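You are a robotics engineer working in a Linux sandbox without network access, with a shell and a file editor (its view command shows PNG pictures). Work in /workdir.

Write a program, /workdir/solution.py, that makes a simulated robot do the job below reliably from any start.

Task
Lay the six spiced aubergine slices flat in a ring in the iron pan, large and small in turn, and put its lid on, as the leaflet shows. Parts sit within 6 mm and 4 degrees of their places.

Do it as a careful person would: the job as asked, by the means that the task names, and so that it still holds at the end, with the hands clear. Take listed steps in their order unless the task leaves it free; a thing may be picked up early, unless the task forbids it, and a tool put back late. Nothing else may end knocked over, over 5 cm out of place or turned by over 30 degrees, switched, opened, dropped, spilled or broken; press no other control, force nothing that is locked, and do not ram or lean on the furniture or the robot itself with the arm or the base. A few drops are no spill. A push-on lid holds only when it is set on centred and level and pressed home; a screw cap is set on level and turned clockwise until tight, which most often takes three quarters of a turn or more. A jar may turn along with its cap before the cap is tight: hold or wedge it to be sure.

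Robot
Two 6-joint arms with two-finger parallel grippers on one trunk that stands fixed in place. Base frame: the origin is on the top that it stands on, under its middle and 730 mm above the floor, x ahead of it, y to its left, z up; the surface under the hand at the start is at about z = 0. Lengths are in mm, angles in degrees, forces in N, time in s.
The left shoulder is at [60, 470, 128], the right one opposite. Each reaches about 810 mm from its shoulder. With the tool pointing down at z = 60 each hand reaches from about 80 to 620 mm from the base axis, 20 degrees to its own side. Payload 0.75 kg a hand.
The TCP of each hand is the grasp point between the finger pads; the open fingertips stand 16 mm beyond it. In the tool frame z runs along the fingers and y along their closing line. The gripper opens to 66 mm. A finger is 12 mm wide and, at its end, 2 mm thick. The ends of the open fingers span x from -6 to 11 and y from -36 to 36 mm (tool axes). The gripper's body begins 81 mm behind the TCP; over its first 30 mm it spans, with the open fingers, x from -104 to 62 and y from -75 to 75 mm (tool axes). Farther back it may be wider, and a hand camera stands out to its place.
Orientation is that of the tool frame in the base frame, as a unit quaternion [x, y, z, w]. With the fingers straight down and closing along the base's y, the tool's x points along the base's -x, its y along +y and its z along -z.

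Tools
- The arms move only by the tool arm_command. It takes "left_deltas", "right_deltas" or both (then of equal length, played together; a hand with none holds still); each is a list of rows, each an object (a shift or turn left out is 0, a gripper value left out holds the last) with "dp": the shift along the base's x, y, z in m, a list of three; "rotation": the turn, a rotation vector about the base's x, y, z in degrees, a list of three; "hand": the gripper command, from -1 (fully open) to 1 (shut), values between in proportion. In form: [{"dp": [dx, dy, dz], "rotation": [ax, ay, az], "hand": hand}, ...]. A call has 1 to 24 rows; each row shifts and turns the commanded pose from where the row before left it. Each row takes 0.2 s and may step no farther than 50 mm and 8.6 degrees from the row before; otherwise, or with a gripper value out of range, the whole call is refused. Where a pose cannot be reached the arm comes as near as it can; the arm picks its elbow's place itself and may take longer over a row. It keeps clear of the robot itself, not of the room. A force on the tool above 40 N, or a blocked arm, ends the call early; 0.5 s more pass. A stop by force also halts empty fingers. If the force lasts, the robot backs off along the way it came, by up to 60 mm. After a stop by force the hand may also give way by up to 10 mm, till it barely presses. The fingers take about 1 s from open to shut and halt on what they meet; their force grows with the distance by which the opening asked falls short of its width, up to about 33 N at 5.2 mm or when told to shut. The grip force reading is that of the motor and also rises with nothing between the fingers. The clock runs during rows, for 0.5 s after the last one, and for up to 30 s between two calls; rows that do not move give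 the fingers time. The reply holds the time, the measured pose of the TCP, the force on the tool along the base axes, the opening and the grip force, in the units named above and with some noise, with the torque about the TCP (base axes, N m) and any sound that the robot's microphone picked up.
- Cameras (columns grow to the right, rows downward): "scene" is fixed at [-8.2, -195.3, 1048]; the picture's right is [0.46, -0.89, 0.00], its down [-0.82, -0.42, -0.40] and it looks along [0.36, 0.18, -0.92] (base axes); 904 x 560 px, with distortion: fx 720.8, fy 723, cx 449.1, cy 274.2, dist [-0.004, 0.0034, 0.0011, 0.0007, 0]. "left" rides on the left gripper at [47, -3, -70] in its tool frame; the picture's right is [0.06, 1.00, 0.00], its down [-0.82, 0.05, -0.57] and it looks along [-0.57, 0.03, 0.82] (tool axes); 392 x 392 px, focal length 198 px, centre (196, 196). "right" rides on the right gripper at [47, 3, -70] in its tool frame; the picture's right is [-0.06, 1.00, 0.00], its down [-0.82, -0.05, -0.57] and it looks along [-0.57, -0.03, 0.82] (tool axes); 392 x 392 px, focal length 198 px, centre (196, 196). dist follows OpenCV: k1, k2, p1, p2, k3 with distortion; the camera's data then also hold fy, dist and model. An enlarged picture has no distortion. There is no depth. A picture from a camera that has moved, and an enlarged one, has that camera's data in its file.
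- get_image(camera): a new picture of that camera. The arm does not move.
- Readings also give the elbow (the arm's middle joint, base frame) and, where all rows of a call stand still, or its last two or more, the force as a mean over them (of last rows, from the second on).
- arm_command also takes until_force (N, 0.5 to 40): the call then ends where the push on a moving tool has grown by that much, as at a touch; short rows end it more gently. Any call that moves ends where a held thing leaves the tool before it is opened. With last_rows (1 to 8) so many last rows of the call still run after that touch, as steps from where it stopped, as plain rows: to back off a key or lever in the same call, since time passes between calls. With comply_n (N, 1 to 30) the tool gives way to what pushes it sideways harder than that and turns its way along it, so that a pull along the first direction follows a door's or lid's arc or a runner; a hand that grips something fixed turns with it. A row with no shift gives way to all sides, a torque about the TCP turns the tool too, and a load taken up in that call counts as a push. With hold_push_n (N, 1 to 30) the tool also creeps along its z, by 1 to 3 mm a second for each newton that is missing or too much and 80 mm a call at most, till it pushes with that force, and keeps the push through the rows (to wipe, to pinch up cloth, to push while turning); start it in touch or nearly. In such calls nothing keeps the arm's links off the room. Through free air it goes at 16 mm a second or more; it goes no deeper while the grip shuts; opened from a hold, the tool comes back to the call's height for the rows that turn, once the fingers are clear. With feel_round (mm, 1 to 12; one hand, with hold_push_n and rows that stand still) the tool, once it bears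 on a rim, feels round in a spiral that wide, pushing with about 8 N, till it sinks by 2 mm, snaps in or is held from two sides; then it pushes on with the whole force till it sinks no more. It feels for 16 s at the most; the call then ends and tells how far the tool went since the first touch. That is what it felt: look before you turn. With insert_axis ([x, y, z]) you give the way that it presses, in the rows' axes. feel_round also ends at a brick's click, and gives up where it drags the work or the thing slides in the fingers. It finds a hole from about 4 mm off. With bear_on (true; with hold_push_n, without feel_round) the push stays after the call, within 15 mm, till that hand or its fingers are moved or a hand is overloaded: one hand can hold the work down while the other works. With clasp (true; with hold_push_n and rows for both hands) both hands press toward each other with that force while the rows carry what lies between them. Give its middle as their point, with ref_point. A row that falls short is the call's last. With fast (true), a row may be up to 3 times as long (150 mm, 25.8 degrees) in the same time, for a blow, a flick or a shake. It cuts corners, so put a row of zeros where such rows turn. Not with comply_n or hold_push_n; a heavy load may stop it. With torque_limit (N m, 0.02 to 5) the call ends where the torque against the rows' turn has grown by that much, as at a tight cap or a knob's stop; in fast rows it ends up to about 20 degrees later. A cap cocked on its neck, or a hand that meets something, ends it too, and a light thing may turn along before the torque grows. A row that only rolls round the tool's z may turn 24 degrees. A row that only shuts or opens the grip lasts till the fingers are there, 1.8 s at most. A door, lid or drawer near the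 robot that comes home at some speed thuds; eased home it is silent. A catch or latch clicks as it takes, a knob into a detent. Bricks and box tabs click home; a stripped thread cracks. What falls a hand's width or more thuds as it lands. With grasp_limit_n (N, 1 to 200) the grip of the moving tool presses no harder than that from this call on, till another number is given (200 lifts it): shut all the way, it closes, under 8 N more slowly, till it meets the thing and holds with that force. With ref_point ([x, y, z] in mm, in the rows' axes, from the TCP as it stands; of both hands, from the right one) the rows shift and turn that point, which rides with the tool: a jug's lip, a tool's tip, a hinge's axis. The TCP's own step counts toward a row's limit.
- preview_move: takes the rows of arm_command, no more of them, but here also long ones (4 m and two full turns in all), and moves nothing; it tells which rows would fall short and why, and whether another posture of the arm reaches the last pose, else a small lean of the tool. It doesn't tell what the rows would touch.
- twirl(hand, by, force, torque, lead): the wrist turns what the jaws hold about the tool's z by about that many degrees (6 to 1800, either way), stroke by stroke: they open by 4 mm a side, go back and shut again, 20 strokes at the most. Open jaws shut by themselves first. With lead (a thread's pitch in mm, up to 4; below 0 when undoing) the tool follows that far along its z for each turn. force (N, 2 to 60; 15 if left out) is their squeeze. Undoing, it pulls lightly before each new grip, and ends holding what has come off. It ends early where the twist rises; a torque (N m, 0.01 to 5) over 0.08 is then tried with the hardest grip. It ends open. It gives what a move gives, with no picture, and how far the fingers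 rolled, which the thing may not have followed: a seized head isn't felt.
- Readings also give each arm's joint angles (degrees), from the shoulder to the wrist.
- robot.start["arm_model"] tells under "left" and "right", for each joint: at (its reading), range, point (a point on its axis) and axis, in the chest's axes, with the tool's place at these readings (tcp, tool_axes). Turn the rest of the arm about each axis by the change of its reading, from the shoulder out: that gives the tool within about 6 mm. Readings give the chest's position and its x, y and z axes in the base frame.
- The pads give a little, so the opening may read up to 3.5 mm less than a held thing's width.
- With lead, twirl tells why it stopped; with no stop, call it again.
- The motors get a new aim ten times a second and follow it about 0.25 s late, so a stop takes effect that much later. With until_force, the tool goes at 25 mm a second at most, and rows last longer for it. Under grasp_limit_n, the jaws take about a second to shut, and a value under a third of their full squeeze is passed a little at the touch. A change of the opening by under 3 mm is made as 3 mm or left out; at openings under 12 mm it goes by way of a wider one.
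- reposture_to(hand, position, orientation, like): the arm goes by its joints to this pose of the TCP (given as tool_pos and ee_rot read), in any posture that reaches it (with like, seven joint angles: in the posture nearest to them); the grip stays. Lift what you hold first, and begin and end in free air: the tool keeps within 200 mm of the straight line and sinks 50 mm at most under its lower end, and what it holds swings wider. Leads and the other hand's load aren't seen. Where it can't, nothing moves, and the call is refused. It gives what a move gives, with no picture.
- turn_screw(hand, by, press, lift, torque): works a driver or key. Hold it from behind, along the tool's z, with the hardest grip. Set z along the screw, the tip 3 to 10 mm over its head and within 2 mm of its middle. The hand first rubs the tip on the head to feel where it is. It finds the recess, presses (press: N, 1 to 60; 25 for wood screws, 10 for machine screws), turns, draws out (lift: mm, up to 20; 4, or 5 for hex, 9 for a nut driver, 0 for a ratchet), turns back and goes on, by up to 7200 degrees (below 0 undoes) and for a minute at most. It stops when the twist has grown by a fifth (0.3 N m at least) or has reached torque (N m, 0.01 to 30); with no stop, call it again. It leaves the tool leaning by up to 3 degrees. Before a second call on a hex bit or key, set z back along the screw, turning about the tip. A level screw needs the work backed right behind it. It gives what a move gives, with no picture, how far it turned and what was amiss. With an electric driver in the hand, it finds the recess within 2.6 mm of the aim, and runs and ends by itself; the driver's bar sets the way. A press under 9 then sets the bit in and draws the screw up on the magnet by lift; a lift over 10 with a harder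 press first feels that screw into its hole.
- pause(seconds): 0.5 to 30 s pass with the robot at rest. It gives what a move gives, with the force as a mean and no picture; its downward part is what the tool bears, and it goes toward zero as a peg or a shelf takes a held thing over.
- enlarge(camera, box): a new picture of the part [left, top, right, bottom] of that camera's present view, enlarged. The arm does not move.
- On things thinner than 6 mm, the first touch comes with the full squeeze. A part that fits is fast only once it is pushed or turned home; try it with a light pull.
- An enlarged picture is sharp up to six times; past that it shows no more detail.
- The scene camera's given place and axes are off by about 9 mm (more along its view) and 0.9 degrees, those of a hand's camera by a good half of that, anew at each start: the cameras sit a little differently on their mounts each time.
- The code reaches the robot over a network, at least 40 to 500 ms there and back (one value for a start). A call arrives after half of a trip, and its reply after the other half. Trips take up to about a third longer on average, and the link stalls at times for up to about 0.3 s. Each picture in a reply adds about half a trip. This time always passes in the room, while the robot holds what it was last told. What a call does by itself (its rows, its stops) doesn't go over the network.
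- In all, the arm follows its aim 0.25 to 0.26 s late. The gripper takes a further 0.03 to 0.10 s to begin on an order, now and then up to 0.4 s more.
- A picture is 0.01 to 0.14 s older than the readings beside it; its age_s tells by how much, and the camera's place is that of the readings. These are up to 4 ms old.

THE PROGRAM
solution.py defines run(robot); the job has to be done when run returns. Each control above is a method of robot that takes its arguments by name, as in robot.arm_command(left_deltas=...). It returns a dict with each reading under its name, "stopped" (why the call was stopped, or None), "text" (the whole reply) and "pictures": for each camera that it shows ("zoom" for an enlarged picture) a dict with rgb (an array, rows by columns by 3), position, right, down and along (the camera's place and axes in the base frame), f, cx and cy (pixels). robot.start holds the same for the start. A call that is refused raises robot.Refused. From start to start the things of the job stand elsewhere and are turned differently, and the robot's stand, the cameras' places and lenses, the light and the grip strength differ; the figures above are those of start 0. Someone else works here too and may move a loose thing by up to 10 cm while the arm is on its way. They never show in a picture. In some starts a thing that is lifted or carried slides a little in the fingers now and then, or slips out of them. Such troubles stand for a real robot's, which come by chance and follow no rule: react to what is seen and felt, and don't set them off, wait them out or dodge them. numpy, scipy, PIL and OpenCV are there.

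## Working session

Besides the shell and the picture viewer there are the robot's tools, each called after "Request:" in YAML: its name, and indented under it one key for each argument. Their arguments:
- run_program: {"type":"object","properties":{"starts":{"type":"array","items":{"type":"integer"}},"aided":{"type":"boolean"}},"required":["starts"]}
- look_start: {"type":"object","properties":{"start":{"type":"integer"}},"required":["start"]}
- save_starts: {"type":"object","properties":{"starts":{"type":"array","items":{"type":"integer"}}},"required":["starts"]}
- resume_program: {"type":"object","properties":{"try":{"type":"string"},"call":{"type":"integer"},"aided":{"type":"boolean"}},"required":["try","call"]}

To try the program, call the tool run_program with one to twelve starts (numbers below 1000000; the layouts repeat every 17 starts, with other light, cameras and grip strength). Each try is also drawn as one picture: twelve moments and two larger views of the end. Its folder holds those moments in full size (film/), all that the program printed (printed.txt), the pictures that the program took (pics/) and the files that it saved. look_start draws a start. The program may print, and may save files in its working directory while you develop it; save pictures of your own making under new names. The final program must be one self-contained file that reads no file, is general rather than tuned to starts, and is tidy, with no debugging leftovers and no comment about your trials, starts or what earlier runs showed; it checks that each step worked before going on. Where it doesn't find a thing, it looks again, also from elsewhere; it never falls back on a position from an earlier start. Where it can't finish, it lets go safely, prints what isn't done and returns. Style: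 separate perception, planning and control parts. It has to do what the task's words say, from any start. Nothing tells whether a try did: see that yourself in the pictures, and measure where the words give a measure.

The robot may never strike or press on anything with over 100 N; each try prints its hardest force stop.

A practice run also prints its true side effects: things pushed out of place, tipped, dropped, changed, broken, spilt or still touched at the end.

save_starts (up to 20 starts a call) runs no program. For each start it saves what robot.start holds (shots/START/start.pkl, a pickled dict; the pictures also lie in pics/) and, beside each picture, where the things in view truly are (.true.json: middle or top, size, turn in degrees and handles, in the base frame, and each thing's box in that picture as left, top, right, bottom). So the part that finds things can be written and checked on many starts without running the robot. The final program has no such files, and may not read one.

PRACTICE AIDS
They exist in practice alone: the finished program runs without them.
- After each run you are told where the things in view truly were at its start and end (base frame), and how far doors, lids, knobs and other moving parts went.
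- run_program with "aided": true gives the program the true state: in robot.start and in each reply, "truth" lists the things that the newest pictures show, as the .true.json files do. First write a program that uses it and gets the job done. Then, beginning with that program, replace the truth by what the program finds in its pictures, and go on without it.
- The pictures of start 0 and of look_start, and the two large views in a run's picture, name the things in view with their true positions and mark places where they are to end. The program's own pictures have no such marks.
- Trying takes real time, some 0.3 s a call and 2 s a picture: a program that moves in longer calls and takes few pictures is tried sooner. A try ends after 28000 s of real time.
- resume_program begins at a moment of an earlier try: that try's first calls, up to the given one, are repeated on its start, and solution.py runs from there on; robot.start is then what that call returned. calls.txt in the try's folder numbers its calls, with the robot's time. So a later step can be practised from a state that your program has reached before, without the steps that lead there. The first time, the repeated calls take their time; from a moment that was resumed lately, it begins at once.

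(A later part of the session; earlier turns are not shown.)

```bash
cd /workdir; sed -n 1,460p solution.py
```

```text
"""Lay six aubergine slices in a ring in the iron pan and put the lid on.

The arms' own readings are off by millimetres and degrees, so every picture of
a hand camera refines one estimate of both the things' poses and the arms'
errors. Moves are planned and carried out in that estimate.

Lengths are in mm. Poses are 4 x 4 matrices in the base frame. Angles are in
radians unless they are multiplied by DEG.
"""
from collections import namedtuple
from itertools import product

import cv2
import numpy as np
from scipy.ndimage import gaussian_filter1d, map_coordinates
from scipy.spatial.transform import Rotation

DEG = np.pi / 180
UP = np.array([0.0, 0.0, 1.0])
SIDES = {"left": 1, "right": -1}
SLICE_COUNT = 6
BOARD_TOP = 12.0
FULL_OPENING = 66.0
# The work lies this side of the leaflet, whose printed slices must not count.
FARTHEST_AHEAD = 555.0


class Trouble(Exception):
    """A step did not work out."""


# ---------------------------------------------------------------------------
# Geometry and kinematics
# ---------------------------------------------------------------------------

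def spin(vector):
    """The rotation matrix of a rotation vector."""
    return cv2.Rodrigues(np.array(vector, float))[0]


def spin_vector(matrix):
    return Rotation.from_matrix(matrix).as_rotvec()


def frame(position, axes=np.eye(3)):
    pose = np.eye(4)
    pose[:3, :3], pose[:3, 3] = axes, position
    return pose


def transform(pose, points):
    return np.asarray(points) @ pose[:3, :3].T + pose[:3, 3]


def inverse(pose):
    return frame(-pose[:3, 3] @ pose[:3, :3], pose[:3, :3].T)


def raised(pose, height):
    return frame(height * UP) @ pose


def gap_between(start, end):
    """The shift and the rotation vector that lead from one pose to another."""
    return end[:3, 3] - start[:3, 3], spin_vector(end[:3, :3] @ start[:3, :3].T)


def norm(vectors):
    return np.linalg.norm(vectors, axis=-1)


def unit(vectors):
    return vectors / np.maximum(norm(vectors), 1e-9)[..., None]


def nearest_rotation(columns):
    u, _, vt = np.linalg.svd(np.transpose(columns))
    return u @ vt


def spokes(count):
    """Level unit vectors, evenly spread round the vertical."""
    angles = np.arange(count) * 2 * np.pi / count
    return np.stack([np.cos(angles), np.sin(angles), np.zeros(count)], axis=1)


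def tool_axes(heading, lean):
    """Fingers down, leaning toward the heading and closing level, across it."""
    return spin(heading * UP) @ spin([0, np.pi - lean, 0])


class Chain:
    """Forward and inverse kinematics of one arm."""

    def __init__(self, model, chest):
        self.moving = [j for j, (low, high) in enumerate(model["range"]) if high > low]
        self.home = np.array(model["at"])[self.moving] * DEG
        self.limits = np.array(model["range"])[self.moving] * DEG
        self.axes = unit(np.array(model["axis"])[self.moving])
        self.points = np.array(model["point"])[self.moving] + chest
        self.tool = frame(np.add(model["tcp"], chest), nearest_rotation(model["tool_axes"]))
        self.shoulder = self.points[1]

    def links(self, joints):
        """The tool's pose, each joint's axis and a point on each axis."""
        turn, shift = np.eye(3), np.zeros(3)
        axes, points = np.empty((6, 3)), np.empty((6, 3))
        for j, angle in enumerate(joints - self.home):
            axes[j], points[j] = turn @ self.axes[j], turn @ self.points[j] + shift
            turn = turn @ spin(self.axes[j] * angle)
            shift = points[j] - turn @ self.points[j]
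        return frame(shift, turn) @ self.tool, axes, points

    def pose(self, joints):
        return self.links(joints)[0]

    def solve(self, pose, seed):
        """The joint angles near the seed that give the pose, or None."""
        joints = np.array(seed, float)
        for _ in range(30):
            tool, axes, points = self.links(joints)
            shift, turn = gap_between(tool, pose)
            error = np.r_[shift, 200 * turn]
            if norm(error) < 0.02:
                within = (joints > self.limits[:, 0]) & (joints < self.limits[:, 1])
                return joints if within.all() else None
            jacobian = np.hstack([np.cross(axes, tool[:3, 3] - points), 200 * axes]).T
            step = np.linalg.solve(jacobian.T @ jacobian + 10 * np.eye(6), jacobian.T @ error)
            joints += step * min(1.0, 0.4 / np.abs(step).max())
        return None


# ---------------------------------------------------------------------------
# Perception: the shapes of the things
# ---------------------------------------------------------------------------

# A stretch of visible edge in a thing's own frame. The picture's layer of that
# name falls off along `outward`; `rough` is how far (mm) the real edge strays.
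Outline = namedtuple("Outline", "layer points tangents outward rough")


def circle(layer, radius, height, count, rough, keep=slice(None)):
    outward = spokes(count)[keep]
    return Outline(layer, outward * radius + height * UP, np.cross(UP, outward), outward, rough)


def cylinder_distance(points, radius, bottom, top):
    """The signed distance of points from a cylinder round the z axis."""
    radial = norm(points[..., :2]) - radius
    axial = np.maximum(bottom - points[..., 2], points[..., 2] - top)
    outside = np.hypot(np.maximum(radial, 0), np.maximum(axial, 0))
    return outside + np.minimum(np.maximum(radial, axial), 0)


class Thing:
    """Something whose pose is estimated.

    Its seven parameters are x, y, z, two tilts, the yaw and how much wider
    than its nominal outline it is. Each kind tells its outlines as seen from
    an eye, the distance of points from it, and the doubt about its parameters
    when it has just been found.
    """

    # How far it may shift or turn unnoticed between two pictures.
    WANDER = np.array([0.15, 0.15, 0.02, 0, 0, 0, 0])

    def __init__(self):
        self.in_view = False
        self.held_by = None
        self.frozen_tool = None

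    def trust(self):
        """How much its edges weigh in a fit."""
        return 1.0

    def demands(self):
        """The least share of its outline to be in sight, and of that to be found."""
        return 0.3, 0.65

    @staticmethod
    def pose_at(params):
        return frame(params[:3], spin([params[3], params[4], 0]) @ spin(params[5] * UP))


class Slice(Thing):
    """An aubergine slice; its origin is its middle."""

    HALF_HEIGHT = 9.0
    RADIUS = {"large": 27.4, "small": 21.6}

    def __init__(self, size, stray):
        super().__init__()
        self.size, self.radius, self.stray = size, self.RADIUS[size], stray

    def doubt(self):
        """A slice that has strayed may lie on anything, and aslant."""
        height, tilt = (8.0, 10 * DEG) if self.stray else (2.0, 1 * DEG)
        return np.array([30, 30, height, tilt, tilt, 1e-3, 0.4])

    def outlines(self, eye):
        return [circle("yellow", self.radius, self.HALF_HEIGHT, 40, 1.2)]

    def distance(self, points):
        return cylinder_distance(points, self.radius + 0.5, -self.HALF_HEIGHT, self.HALF_HEIGHT)


class Pan(Thing):
    """The iron pan; its origin is the middle of its floor, its handles lie along y."""

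    FLOOR = BOARD_TOP + 3.0
    FLOOR_RADIUS, RIM_RADIUS, RIM_HEIGHT, DEPTH = 98.7, 122.5, 45.7, 47.0
    LID_SEAT = 48.0
    WALL_SLOPE = 24 * DEG
    HANDLE_REACH, HANDLE_HALF_WIDTH, HANDLE_HEIGHT, HANDLE_TUBE = 152.2, 29.9, 38.7, 4.0

    def __init__(self):
        super().__init__()
        self.handles_found = False
        self.covered = False

    def doubt(self):
        return np.array([50, 50, 0.5, 0.1 * DEG, 0.1 * DEG, 3 * DEG, 0.1])

    def demands(self):
        return (0.08, 0.65) if self.handles_found else (0.3, 0.7)

    def outlines(self, eye):
        outward = spokes(120)
        sight = unit(eye - outward * self.FLOOR_RADIUS)
        wall = UP * np.sin(self.WALL_SLOPE) - outward * np.cos(self.WALL_SLOPE)
        inside_shows = (sight * wall).sum(axis=1) > 0.05
        lines = [circle("oil", self.FLOOR_RADIUS, 0.2, 120, 0.8, inside_shows)]
        if not self.covered:
            lines.append(circle("dark", self.RIM_RADIUS, self.RIM_HEIGHT, 120, 0.5, inside_shows))
        if self.handles_found:
            lines.append(self.handle_outline(eye))
        return lines

    def handle_outline(self, eye):
        legs = [(x * self.HANDLE_HALF_WIDTH, y) for x in (-1, 1) for y in (129, 133, 137)]
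        bar = [(x, self.HANDLE_REACH) for x in np.linspace(-16, 16, 5)]
        middles = np.array([(x, end * y, self.HANDLE_HEIGHT)
                            for end in (-1, 1) for x, y in legs + bar])
        tangents = np.array(([(0.0, 1, 0)] * len(legs) + [(1.0, 0, 0)] * len(bar)) * 2)
        across = unit(np.cross(tangents, middles - eye))
        outward = np.vstack([across, -across])
        points = np.tile(middles, (2, 1)) + self.HANDLE_TUBE * outward
        return Outline("dark", points, np.tile(tangents, (2, 1)), outward, 0.3)

    def distance(self, points):
        radial, height = norm(points[..., :2]), points[..., 2]
        to_wall = ((self.FLOOR_RADIUS - radial) * np.cos(self.WALL_SLOPE)
                   + height * np.sin(self.WALL_SLOPE))
        body = np.maximum(cylinder_distance(points, self.RIM_RADIUS, -3, self.DEPTH), to_wall)
        beyond = np.abs(points - [0, 0, self.HANDLE_HEIGHT]) - self.HANDLE_TUBE
        beyond -= [self.HANDLE_HALF_WIDTH, self.HANDLE_REACH, 0]
        handles = np.maximum(norm(np.maximum(beyond, 0)), self.RIM_RADIUS - 3 - radial)
        return np.minimum(body, handles)


class Lid(Thing):
    """The glass lid; its origin is the middle of the underside of its steel flange."""

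    LIP, RADIUS, INNER_RADIUS, FLANGE = 8.0, 125.5, 112.5, 2.6
    KNOB_RADIUS, KNOB_BOTTOM, KNOB_TOP = 19.5, 34.6, 51.7
    # How it comes to rest off the pan's middle: the offset, its height and its
    # outward tilt. It dips into the pan, lies on the rim, or leans on the board.
    RESTS = np.array([(0, 63, 0), (8, 66, -2), (37, 69, -9), (38, 70, 0), (60, 70, 0),
                      (76, 61, 22), (115, 55, 18), (180, 49, 15), (245, 41, 11)]) * [1, 1, DEG]

    def __init__(self, off_pan=None):
        super().__init__()
        self.rest(off_pan)

    def rest(self, off_pan):
        """Note its offset from the pan's middle, which is None if it lies on the board."""
        apart = np.inf if off_pan is None else norm(off_pan[:2])
        self.off_pan, self.seated, self.on_pan = off_pan, apart < 6, apart < Pan.RIM_RADIUS + 10

    def doubt(self):
        height, tilt = (0.2, 0.05) if self.seated else (1.5, 1.5) if self.on_pan else (5.0, 3.0)
        return np.array([50, 50, height, tilt * DEG, tilt * DEG, 1e-3, 0.1])

    def trust(self):
        return 0.3 if self.on_pan else 1.0

    def demands(self):
        return (0.6, 0.62) if self.seated else (0.3, 0.7)

    def outlines(self, eye):
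        """The black knob shows on light ground, the flange's inner edge on the dark pan."""
        outer = circle("steel", self.RADIUS, self.FLANGE, 120, 0.7)
        if self.on_pan:
            inner = self.INNER_RADIUS * spokes(120) + self.off_pan
            over_pan = norm(inner[:, :2]) < Pan.RIM_RADIUS
            return [outer, circle("black", self.INNER_RADIUS, 0, 120, 2.0, over_pan)]
        side_shows = spokes(48) @ eye > self.KNOB_RADIUS
        return [outer, circle("dark", self.KNOB_RADIUS, self.KNOB_TOP, 48, 0.4, ~side_shows),
                circle("dark", self.KNOB_RADIUS, self.KNOB_BOTTOM, 48, 0.6, side_shows)]

    def distance(self, points):
        knob = cylinder_distance(points, self.KNOB_RADIUS, self.KNOB_BOTTOM - 12, self.KNOB_TOP + 2)
        ring = cylinder_distance(points, self.RADIUS, -self.LIP, self.FLANGE + 2)
        return np.minimum(knob, np.maximum(ring, self.INNER_RADIUS - norm(points[..., :2])))


class Fingers(Thing):
    """The two fingers at some opening, in tool axes about a given origin."""

    # One finger's outline as its camera sees it; y counts from the pad's face.
    CORNERS = np.array([[19.0, 24.8, -37.3], [8.03, 2.01, 16], [8.03, 0, 16], [-1.68, 0, 16],
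                        [-21.1, 5.34, -38], [-24, 8, -55], [0, 70, -45], [18, 70, -37]])

    def __init__(self, opening, origin):
        super().__init__()
        self.corners = [(self.CORNERS + [0, opening / 2, 0]) * [1, side, 1] - origin
                        for side in (-1, 1)]

    def outlines(self, eye):
        lines = []
        for corners, side in zip(self.corners, (-1, 1)):
            for first, shares in ((0, np.linspace(0.31, 0.96, 24)), (2, np.linspace(0.25, 0.75, 5)),
                                  (3, np.linspace(0.05, 0.9, 24))):
                along = corners[first + 1] - corners[first]
                points = corners[first] + np.outer(shares, along)
                outward = unit(np.cross(points - eye, along)) * side
                lines.append(Outline("dark", points, np.tile(unit(along), (len(shares), 1)),
                                     outward, 0.0))
        return lines


# ---------------------------------------------------------------------------
# Perception: measuring in pictures
# ---------------------------------------------------------------------------

class Picture:
    """One picture of a hand camera, split into layers that bring out edges."""

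    LEAST_CONTRAST = {"yellow": 3.0, "dark": 3.0, "black": 3.0, "oil": 1.5, "steel": 3.0}

    def __init__(self, shot):
        self.focal = np.array([shot["f"], shot.get("fy", shot["f"])])
        self.centre = np.array([shot["cx"], shot["cy"]])
        self.read_camera = frame(shot["position"], nearest_rotation(
            [shot["right"], shot["down"], shot["along"]]))
        red, green, blue = cv2.split(np.asarray(shot["rgb"], np.float32))
        warm = (red + green) / 2
        self.grey = (red + green + blue) / 3
        self.yellowness = np.maximum(warm - blue, 0)
        self.chroma = cv2.GaussianBlur((warm - blue) / (warm + blue + 10), (0, 0), 1)
        self.layers = {"yellow": 8 * np.sqrt(self.yellowness), "oil": 100 * self.chroma,
                       "dark": -16 * np.sqrt(self.grey + 4), "steel": 16 * np.sqrt(self.grey + 4),
                       "black": -40 * np.log(self.grey + 6)}
        self.free = np.ones(self.grey.shape, np.float32)
        self.free[[0, -1]] = self.free[:, [0, -1]] = 0

    def project(self, camera, points):
        local = transform(inverse(camera), points)
        pixels = self.centre + self.focal * local[..., :2] / np.maximum(local[..., 2:], 1)
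        return np.where(local[..., 2:] > 1, pixels, -1e4)

    def cast(self, camera, pixels, height):
        """Where the rays through some pixels meet a level plane."""
        flat = (pixels - self.centre) / self.focal
        rays = np.concatenate([flat, np.ones_like(flat[..., :1])], axis=-1) @ camera[:3, :3].T
        return camera[:3, 3] + rays * (height - camera[2, 3]) / np.minimum(rays[..., 2:], -1e-3)

    @staticmethod
    def sample(layer, pixels):
        where = [pixels[..., 1] - 0.5, pixels[..., 0] - 0.5]
        return map_coordinates(layer, where, order=1, mode="nearest")

    def shows(self, pixels):
        return self.sample(self.free, pixels) > 0.99

    def cover(self, polygon, margin=4):
        """Mark a part of the picture as hidden."""
        polygon = np.round(polygon).astype(np.int32)
        cv2.fillPoly(self.free, [polygon], 0)
        cv2.polylines(self.free, [polygon], True, 0, 2 * margin)

    def find_edges(self, layer, pixels, normals, window):
        """The best edge along each normal, and whether it is a clear one."""
        offsets = np.arange(-window - 2, window + 2.01, 0.5)
        track = pixels[:, None] + offsets[:, None] * normals[:, None]
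        slope = -2 * gaussian_filter1d(self.sample(self.layers[layer], track), 1.6, order=1)
        slope = (np.abs(slope) if layer == "steel" else slope) * self.shows(track)
        slope, offsets = slope[:, 3:-3], offsets[3:-3]
        before, peak, after, offsets = slope[:, :-2], slope[:, 1:-1], slope[:, 2:], offsets[1:-1]
        if layer == "steel":
            # The ring is lighter or darker than its ground and has several
            # edges side by side, of which the outermost is wanted.
            score = np.minimum(peak, 6) * np.exp(0.3 * offsets / window)
        else:
            score = peak * np.exp(-0.5 * (offsets / window) ** 2)
        score *= (peak >= np.maximum(before, after)) & (before * after > 0)
        best = np.arange(len(pixels)), score.argmax(axis=1)
        fine = 0.5 * (before - after)[best] / np.minimum((before - 2 * peak + after)[best], -1e-6)
        marks = pixels + (offsets[best[1]] + 0.5 * np.clip(fine, -1, 1))[:, None] * normals
        return marks, (score[best] > 0) & (peak[best] > self.LEAST_CONTRAST[layer])


class Sighting:
    """The edges of one thing in one picture, and the parameters that fit them."""

    # Less of an outline than this can confirm a place, but not show that the thing has moved.
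    GLIMPSE = 0.3

    def __init__(self, picture, camera, thing, guess, spread, hidden=None, narrow=False):
        self.picture, self.camera, self.thing = picture, camera, thing
        self.params, self.seen, self.match = np.array(guess, float), 0.0, 0.0
        stiffness = np.linalg.inv(spread)
        for window in [4.0, 3.0, 3.0] if narrow else self.windows(spread):
            if not self.measure(window, hidden):
                return
            for _ in range(2):
                errors, slopes = self.weighted(self.camera, self.params, max(2.0, window / 2))
                self.params -= np.linalg.solve(
                    slopes.T @ slopes + stiffness,
                    slopes.T @ errors + stiffness @ (self.params - guess))
        self.clear &= np.abs(self.residuals(camera, self.params)[0]) < 1.2 * self.noise
        self.seen, self.match = len(self.clear) / self.total, self.clear.mean()
        change = self.params - guess
        if self.seen < self.GLIMPSE and change @ stiffness @ change > 9:
            self.match = 0.0

    def convincing(self):
        least_seen, least_match = self.thing.demands()
        return self.seen > least_seen and self.match > least_match

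    def refuting(self):
        return self.seen > self.thing.demands()[0] and not self.convincing()

    def windows(self, spread):
        """Search widths in pixels, from what the uncertainty calls for down to the finest."""
        scale = self.picture.focal[0] / max(norm(self.params[:3] - self.camera[:3, 3]), 90)
        widest = 2.5 * scale * np.sqrt(np.diag(spread)[:3].max())
        return [5.0 * k for k in (4, 3, 2) if widest > 5 * (k - 1)] + [6.0, 4.0, 3.0]

    def measure(self, window, hidden):
        picture, pose = self.picture, Thing.pose_at(self.params)
        view = inverse(pose) @ self.camera
        parts, self.total = [], 0
        for line in self.thing.outlines(view[:3, 3]):
            self.total += len(line.points)
            points = line.points + self.params[6] * line.outward
            pixels = picture.project(view, points)
            keep = picture.shows(pixels)
            if hidden and keep.any():
                keep[keep] = ~hidden(transform(pose, points[keep]))
            if not keep.any():
                continue
            points, pixels, outward = points[keep], pixels[keep], line.outward[keep]
            along = picture.project(view, points + 0.1 * line.tangents[keep]) - pixels
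            away = picture.project(view, points + 0.1 * outward) - pixels
            normals = unit(along[:, ::-1] * [1, -1])
            normals *= np.sign((normals * away).sum(axis=1))[:, None]
            marks, clear = picture.find_edges(line.layer, pixels, normals, window)
            noise = np.hypot(1.0, line.rough * picture.focal[0] / norm(points - view[:3, 3]))
            parts.append((line.points[keep], outward, marks, normals, noise, clear))
```

```bash
cd /workdir; sed -n 461,900p solution.py
```

```text
        if sum(len(part[0]) for part in parts) < 8:
            return False
        self.points, self.outward, self.marks, self.normals, self.noise, self.clear = map(
            np.concatenate, zip(*parts))
        return True

    def residuals(self, camera, params):
        """Each edge's distance (pixels) from the outline and its slope by the parameters."""
        pose = Thing.pose_at(params)
        points = transform(pose, self.points + params[6] * self.outward)
        errors = ((self.picture.project(camera, points) - self.marks) * self.normals).sum(axis=1)
        local = transform(inverse(camera), points)
        lateral = self.normals * self.picture.focal / local[:, 2:]
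        deep = -(lateral * local[:, :2]).sum(axis=1) / local[:, 2]
        by_shift = np.c_[lateral, deep] @ camera[:3, :3].T
        by_turn = np.cross(points - params[:3], by_shift)
        by_width = (by_shift * (self.outward @ pose[:3, :3].T)).sum(axis=1)
        return errors, np.c_[by_shift, by_turn, by_width]

    def weighted(self, camera, params, tolerance):
        errors, slopes = self.residuals(camera, params)
        weights = self.thing.trust() * self.clear / np.hypot(self.noise, errors / tolerance)
        return errors * weights, slopes * weights[:, None]


def blob_borders(picture, layer, levels, least_area):
    """The unhidden border pixels of all regions where a layer tops each level."""
    for level in levels:
        mask = ((layer > level) & (picture.free > 0)).astype(np.uint8)
        for contour in cv2.findContours(mask, cv2.RETR_LIST, cv2.CHAIN_APPROX_NONE)[0]:
            if cv2.contourArea(contour, True) < -least_area:
                pixels = contour[:, 0] + 0.5
                beside = pixels[:, None] + [(2, 0), (-2, 0), (0, 2), (0, -2)]
                pixels = pixels[picture.shows(beside).all(axis=1)]
                if len(pixels) >= 20:
                    yield pixels


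def fit_circle(points):
    """Centre and radius of a level circle through most of the points, and their scatter."""
    weights, design = np.ones(len(points)), np.c_[2 * points[:, :2], np.ones(len(points))]
    for _ in range(4):
        centre = np.linalg.lstsq(design * weights[:, None],
                                 (points[:, :2] ** 2).sum(axis=1) * weights, rcond=None)[0][:2]
        radii = norm(points[:, :2] - centre)
        radius = np.median(radii)
        weights = 1 / (1 + ((radii - radius) / 2) ** 2)
    return centre, radius, np.percentile(np.abs(radii - radius), 80)


def find_discs(picture, camera, layer, levels, height, smallest, largest):
    """Round blobs at some height as (centre, radius), the roundest first."""
    found = []
    for pixels in blob_borders(picture, layer, levels, 100):
        points = picture.cast(camera, pixels, height)
        centre, radius, scatter = fit_circle(points)
        bearings = np.arctan2(*(points[:, :2] - centre).T)
        arc = np.count_nonzero(np.histogram(bearings, 24, (-np.pi, np.pi))[0]) / 24
        if smallest < radius < largest and scatter < 0.13 * radius and arc > 0.45:
            found.append((scatter / radius / arc, np.r_[centre, height], radius))
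    discs = []
    for _, centre, radius in sorted(found, key=lambda disc: disc[0]):
        if all(norm(centre - other) > radius for other, _ in discs):
            discs.append((centre, radius))
    return discs


def find_slices(picture, camera, height):
    """The slices in a picture as (middle, size), given the height of their middles."""
    layer = cv2.GaussianBlur(picture.yellowness, (0, 0), 1)
    levels, top = (50, 62, 76, 92, 110, 130), height + Slice.HALF_HEIGHT
    found = []
    for centre, radius in find_discs(picture, camera, layer, levels, top, 17, 34):
        face = picture.project(camera, centre + 0.6 * radius * spokes(16))
        face = face[picture.shows(face)]
        vivid = len(face) and np.median(picture.sample(picture.chroma, face)) > 0.45
        if vivid and centre[0] < FARTHEST_AHEAD:
            size = min(Slice.RADIUS, key=lambda name: abs(Slice.RADIUS[name] - radius))
            found.append((centre - Slice.HALF_HEIGHT * UP, size))
    return found


def find_knobs(picture, camera):
    """The middles (pixels) of dark blobs that have the size of the lid's knob."""
    layer, knobs = -cv2.GaussianBlur(picture.grey, (0, 0), 1), []
    height = BOARD_TOP + Lid.LIP + Lid.KNOB_TOP
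    for pixels in blob_borders(picture, layer, (-120, -90, -65, -45, -30, -20), 100):
        points = picture.cast(camera, pixels, height)[:, :2].astype(np.float32)
        centre, sides, _ = cv2.minAreaRect(points)
        pixel = picture.project(camera, np.r_[centre, height])
        if 32 < min(sides) < 56 and max(sides) < 80 and all(norm(pixel - p) > 3 for p in knobs):
            knobs.append(pixel)
    return knobs[:5]


def find_lids_on_pan(picture, camera, pan):
    """The ways to rest on a pan that best explain the edges of a ring, as (place, tilt)."""
    layer, found = cv2.GaussianBlur(picture.layers["steel"], (0, 0), 1), []
    radii = np.array([Lid.INNER_RADIUS, Lid.RADIUS])[:, None] + [-3.5, 3.5]
    ring = radii[:, :, None, None] * spokes(48) + Lid.FLANGE * UP
    for offset in np.arange(12, Lid.RESTS[-1, 0], 5):
        height, tilt = (np.interp(offset, Lid.RESTS[:, 0], Lid.RESTS[:, k]) for k in (1, 2))
        outward = spokes(int(2 * np.pi * offset / 5))
        places = pan * [1, 1, 0] + offset * outward + height * UP
        tilts = np.cross(UP, outward) * tilt
        points = np.einsum("nij,...j->...ni", Rotation.from_rotvec(tilts).as_matrix(), ring)
        pixels = picture.project(camera, points + places)
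        light, shows = picture.sample(layer, pixels), picture.shows(pixels).all(axis=1)
        edges = np.minimum(np.abs(light[:, 0] - light[:, 1]) / 15, 1) - 0.5
        scores = (edges * shows).sum(axis=(0, 1))
        best = scores.argmax()
        found.append((scores[best], shows[..., best].mean(), places[best], tilts[best]))
    found.sort(key=lambda rest: -rest[0])
    return [(place, tilt) for _, seen, place, tilt in found[:3] if seen > 0.65]


def find_pans(picture, camera):
    """Places where the pan may be: a dark ring with brighter ground round it."""
    cell, height = 4.0, Pan.FLOOR + Pan.RIM_HEIGHT
    steps = np.arange(-130, 131) * cell
    ground = np.stack(np.broadcast_arrays(steps + camera[0, 3], (steps + camera[1, 3])[:, None],
                                          height), axis=-1)
    pixels = picture.project(camera, ground)
    valid = picture.shows(pixels).astype(np.float32)
    light = np.log(picture.sample(picture.grey, pixels) + 10) * valid
    radii = np.hypot(*np.mgrid[-45:46, -45:46]) * cell / Pan.RIM_RADIUS

    def band(inner, outer):
        kernel = ((radii > inner) & (radii < outer)).astype(np.float32)
        count = cv2.filter2D(valid, -1, kernel, borderType=cv2.BORDER_CONSTANT)
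        total = cv2.filter2D(light, -1, kernel, borderType=cv2.BORDER_CONSTANT)
        return total / np.maximum(count, 1), count / kernel.sum()

    places = []
    for scale in (1.0, 0.93, 1.08):
        wall, wall_share = band(0.82 * scale, 0.98 * scale)
        round_it, round_share = band(1.02 * scale, 1.2 * scale)
        score = (round_it - wall) * np.minimum(np.minimum(wall_share, round_share), 0.5)
        if score.max() > 0.2:
            places.append((score.max(), ground.reshape(-1, 3)[score.argmax()]))
    return [place - Pan.RIM_HEIGHT * UP for _, place in sorted(places, key=lambda p: -p[0])]


def find_handles(picture, camera, centre, near):
    """The pan's yaw, of its two alike the one nearer to a given yaw, or None."""
    pan, scores = Pan(), []
    yaws = near + np.arange(-90, 90, 1.0) * DEG
    for yaw in yaws:
        view = inverse(frame(centre, spin(yaw * UP))) @ camera
        line = pan.handle_outline(view[:3, 3])
        inner, outer = (picture.project(view, line.points + k * line.outward) for k in (-3.5, 3.5))
        step = picture.sample(picture.layers["dark"], inner) - picture.sample(
            picture.layers["dark"], outer)
        step = (step * picture.shows(inner) * picture.shows(outer)).reshape(2, -1)
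        scores.append(np.clip(step.min(axis=0) / 40, -0.5, 1).sum())
    scores = gaussian_filter1d(np.array(scores), 1.5, mode="wrap")
    return yaws[scores.argmax()] if scores.max() > 5 else None


# ---------------------------------------------------------------------------
# Perception: one estimate of the things and of the arms' errors
# ---------------------------------------------------------------------------

class Belief:
    """A Gaussian over several blocks of numbers, each with an owner."""

    def __init__(self):
        self.mean, self.cov, self.index = np.zeros(0), np.zeros((0, 0)), {}

    def __getitem__(self, owner):
        return self.mean[self.index[owner]]

    def put(self, owner, mean, sigma):
        """Start a block afresh, independent of all the others."""
        self.drop(owner)
        self.index[owner] = len(self.mean) + np.arange(len(mean))
        self.mean = np.r_[self.mean, mean]
        self.cov = np.pad(self.cov, (0, len(mean)))
        self.loosen(owner, sigma)

    def drop(self, owner):
        keep = np.ones(len(self.mean), bool)
        keep[self.index.pop(owner, [])] = False
        self.mean, self.cov = self.mean[keep], self.cov[np.ix_(keep, keep)]
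        self.index = {other: np.cumsum(keep)[old] - 1 for other, old in self.index.items()}

    def loosen(self, owner, sigma, fade=1.0):
        """Let a block fade toward zero and grow less certain."""
        factor, index = np.ones(len(self.mean)), self.index[owner]
        factor[index] = fade
        self.mean, self.cov = self.mean * factor, self.cov * np.outer(factor, factor)
        self.cov[index, index] += np.square(sigma)


class ArmErrors:
    """How an arm's true pose and its camera's true place differ from the readings.

    Its parameters are six lasting and six drifting joint offsets, the sag of
    shoulder and elbow, and a shift of the whole arm.
    """

    DRIFT = np.r_[np.zeros(6), np.array([0.12, 0.2, 0.2, 0.35, 0.35, 0.35]) * DEG, np.zeros(5)]
    SIGMA = np.r_[np.array([1.5, 2, 2, 3.5, 3.5, 3.5]) * DEG, DRIFT[6:12], DEG, DEG, 2, 2, 2]

    def __init__(self, chain, read_tool, read_camera):
        self.chain = chain
        self.read_mount = inverse(read_tool) @ read_camera
        self.mount, self.mount_match = self.read_mount, 0.0
        self.last_joints = chain.home

    def mixing(self, joints):
        """The matrix that turns the parameters into joint offsets."""
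        points = self.chain.links(joints)[2]
        sag = np.zeros((6, 5))
        sag[1, 0] = norm((points[4] - points[1])[:2]) / 500 - 0.8
        sag[2, 1] = norm((points[4] - points[2])[:2]) / 300 - 0.9
        return np.hstack([np.eye(6), np.eye(6), sag])

    def tool(self, joints, params):
        return frame(params[-3:]) @ self.chain.pose(joints + self.mixing(joints) @ params)

    def joints_for(self, tool, params, seed):
        """The joint readings at which the tool truly has a pose, or None."""
        joints = self.chain.solve(frame(-params[-3:]) @ tool, seed)
        return None if joints is None else joints - self.mixing(joints) @ params

    def leverage(self, joints, params, point):
        """How a point fixed to the tool shifts and turns with the parameters."""
        mixing = self.mixing(joints)
        _, axes, points = self.chain.links(joints + mixing @ params)
        leverage = np.hstack([np.cross(axes, point - points), axes]).T @ mixing
        leverage[:3, -3:] = np.eye(3)
        return leverage

    def calibrate(self, picture, opening):
        """Find the camera's place on the gripper from its view of the fingers."""
        origin = self.read_mount[:3, 3]
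        spread = np.diag(np.r_[[5.0] * 3, [0.35 * DEG] * 3, 0.01] ** 2)
        camera, fingers = frame(-origin) @ self.read_mount, Fingers(opening, origin)

        def fit(shift):
            return Sighting(picture, camera, fingers, np.r_[shift, np.zeros(4)], spread)

        sightings = [fit(shift) for shift in product((-10.0, 0.0, 10.0), repeat=3)]
        sighting = fit(max(sightings, key=lambda s: s.match * s.seen).params[:3])
        if sighting.match > self.mount_match:
            self.mount = frame(origin) @ inverse(Thing.pose_at(sighting.params)) @ camera
            self.mount_match = sighting.match


class Scene:
    """What is known of the things and the arms, kept up to date from pictures."""

    # Doubt about a thing's parameters once it is gripped, and what a fit may add to it.
    HELD = np.array([2, 1.5, 1.5, 1.5 * DEG, 1.5 * DEG, 1e-3, 0.15])
    SLACK = np.array([2.5, 2.5, 1.0, 0.5 * DEG, 0.5 * DEG, 1.0 * DEG, 0.1])
    SLICE_HEIGHT = BOARD_TOP + 3.5 + Slice.HALF_HEIGHT
    # Of the pan's two alike yaws, the ring is laid out by the one nearer to this.
    PAN_YAW = -107 * DEG

    def __init__(self, errors):
        self.errors, self.belief = errors, Belief()
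        self.slices, self.pan, self.lid = [], None, None
        self.lid_wanted = self.all_slices_found = False
        for side in errors:
            self.belief.put(side, np.zeros(len(ArmErrors.SIGMA)), ArmErrors.SIGMA)

    def things(self):
        return [thing for thing in [self.pan, self.lid] + self.slices if thing]

    def pose(self, thing):
        return Thing.pose_at(self.belief[thing])

    def place(self, thing):
        return self.belief[thing][:3]

    def tool(self, side, joints):
        return self.errors[side].tool(joints, self.belief[side])

    def joints_for(self, side, tool, seed):
        return self.errors[side].joints_for(tool, self.belief[side], seed)

    def in_hand(self, thing):
        """A held thing's pose in the tool frame."""
        return inverse(thing.frozen_tool) @ self.pose(thing)

    def present_pose(self, thing, joints):
        """A thing's pose, given the joint angles of the arm that may be holding it."""
        if thing.held_by:
            return self.tool(thing.held_by, joints) @ self.in_hand(thing)
        return self.pose(thing)

    def clearance(self, points, but=()):
        """Each point's distance from the nearest thing at rest."""
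        least = np.full(points.shape[:-1], np.inf)
        for thing in self.things():
            if thing not in but and not thing.held_by:
                local = transform(inverse(self.pose(thing)), points)
                least = np.minimum(least, thing.distance(local))
        return least

    def contents(self):
        """The slices that rest in the pan, each with its place in the pan's frame."""
        if not self.pan:
            return {}
        places = {thing: transform(inverse(self.pose(self.pan)), self.place(thing))
                  for thing in self.slices if not thing.held_by}
        return {thing: at for thing, at in places.items() if norm(at[:2]) < Pan.RIM_RADIUS}

    def carry_along(self, contents):
        """If the pan has been moved, what lay in it has gone with it."""
        for thing, local in contents.items():
            place = transform(self.pose(self.pan), local)
            if norm(place - self.place(thing)) > 6:
                self.belief.mean[self.belief.index[thing][:2]] = place[:2]
                self.belief.loosen(thing, np.r_[4, 4, np.zeros(5)])

    def add(self, thing, place, tilt=(0, 0), yaw=0.0):
        self.belief.put(thing, np.r_[place, tilt[:2], yaw, 0], thing.doubt())
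        return thing

    def forget(self, thing):
        self.belief.drop(thing)
        self.slices = [other for other in self.slices if other is not thing]
        self.pan = None if thing is self.pan else self.pan
        self.lid = None if thing is self.lid else self.lid

    def merge_doubles(self):
        """Of two slices that are believed to lie in one place, keep the one known longer."""
        resting = [thing for thing in self.slices if not thing.held_by]
        places = [self.place(thing) for thing in resting]
        for k, thing in enumerate(resting):
            if any(norm(place - places[k]) < 1.5 * Slice.HALF_HEIGHT for place in places[:k]):
                self.forget(thing)
        self.all_slices_found |= len(self.slices) >= SLICE_COUNT

    def attach(self, thing, side, joints):
        """From now on the thing's pose counts from the tool's present pose."""
        thing.held_by, thing.frozen_tool = side, self.tool(side, joints)
        self.belief.put(thing, self.belief[thing], self.HELD)

    def detach(self, thing, joints, height):
        """The thing now rests level where the hand is, with its origin at a height."""
        place = self.present_pose(thing, joints)[:2, 3]
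        if thing is self.lid:
            thing.rest(np.zeros(3) if height > Pan.FLOOR + Pan.DEPTH / 2 else None)
        else:
            thing.stray = False
        self.belief.put(thing, np.r_[place, height, 0, 0, 0, self.belief[thing][6]],
                        np.minimum(thing.doubt(), [4, 4, 1, 1, 1, 1, 1]))
        thing.held_by = thing.frozen_tool = None

    def observe(self, side, shot, joints, opening):
        """Take in a picture of one hand's camera."""
        errors, picture = self.errors[side], Picture(shot)
        joints = errors.chain.solve(picture.read_camera @ inverse(errors.read_mount), joints)
        fade = np.exp(-0.05 - norm(joints - errors.last_joints) / (40 * DEG))
        errors.last_joints = joints
        drift = errors.DRIFT * np.sqrt(1 - fade ** 2)
        self.belief.loosen(side, drift, np.where(errors.DRIFT, fade, 1))
        for thing in self.things():
            self.belief.loosen(thing, thing.WANDER)
            thing.in_view = False
        for corners in Fingers(opening, 0).corners:
            picture.cover(picture.project(errors.mount, corners))
        View(self, side, joints, picture).read()


class View:
    """Finds the things in one picture and folds what it measures into the scene."""

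    # Things seen at a flatter angle than this are passed over.
    LEAST_STEEPNESS = 33 * DEG

    def __init__(self, scene, side, joints, picture):
        self.scene, self.belief, self.picture = scene, scene.belief, picture
        self.side, self.joints, self.errors = side, joints, scene.errors[side]
        self.held = next((thing for thing in scene.things() if thing.held_by == side), None)

    def read(self):
        if isinstance(self.held, Slice):
            self.read_held_slice()
        self.fuse(self.read_lid())
        contents = self.scene.contents()
        self.fuse(self.read_pan())
        self.read_handles()
        self.scene.carry_along(contents)
        self.fuse(self.read_slices())
        self.scene.merge_doubles()

    def camera(self, thing=None, mean=None):
        if thing and thing.held_by:
            return thing.frozen_tool @ self.errors.mount
        params = (self.belief.mean if mean is None else mean)[self.belief.index[self.side]]
        return self.errors.tool(self.joints, params) @ self.errors.mount

    def faces(self, place):
        return unit(self.camera()[:3, 3] - place)[2] > np.sin(self.LEAST_STEEPNESS)

    def leverage(self, thing, mean):
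        """How a thing's pose, as the camera sees it, changes with all that is estimated."""
        own, arm = self.belief.index[thing], self.belief.index[self.side]
        leverage = np.zeros((7, len(mean)))
        leverage[:, own] = np.eye(7)
        if not thing.held_by:
            leverage[:6, arm] = -self.errors.leverage(self.joints, mean[arm], mean[own[:3]])
        return leverage

    def spread(self, thing):
        """The covariance of a thing's pose as the camera sees it."""
        leverage = self.leverage(thing, self.belief.mean)
        return leverage @ self.belief.cov @ leverage.T

    def hidden(self, points, but):
        """Which points lie behind things other than some."""
        eye = self.camera()[:3, 3]
        shares = np.arange(3.0, 130, 4)[:, None] / norm(eye - points)[:, None, None]
        rays = points[:, None] + np.minimum(shares, 0.8) * (eye - points)[:, None]
        least = self.scene.clearance(rays, but)
        if self.held:
            held = self.scene.present_pose(self.held, self.joints)
            least = np.minimum(least, self.held.distance(transform(inverse(held), rays)))
        return least.min(axis=1) < 2.5

    def sight(self, thing, place=None, former=None, narrow=False):
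        """Fit a thing's outline, starting from where it is believed to be or from a place."""
        guess, spread = self.belief[thing], self.spread(thing) + np.diag(Scene.SLACK ** 2)
        if place is not None:
            guess[:2] = place[:2]
            spread[:2], spread[:, :2] = 0, 0
            spread[[0, 1], [0, 1]] = (4.0 if isinstance(thing, Slice) else 12.0) ** 2
        but = [thing, former, self.scene.pan if isinstance(thing, Lid) and thing.on_pan else None]
        hidden = None if thing.held_by else lambda points: self.hidden(points, but)
        return Sighting(self.picture, self.camera(thing), thing, guess, spread, hidden, narrow)

    def best(self, sightings):
        return max(filter(Sighting.convincing, sightings), key=lambda s: s.match, default=None)

    def jumped(self, sighting):
        """Whether a thing is farther from its believed place than doubt can account for."""
```

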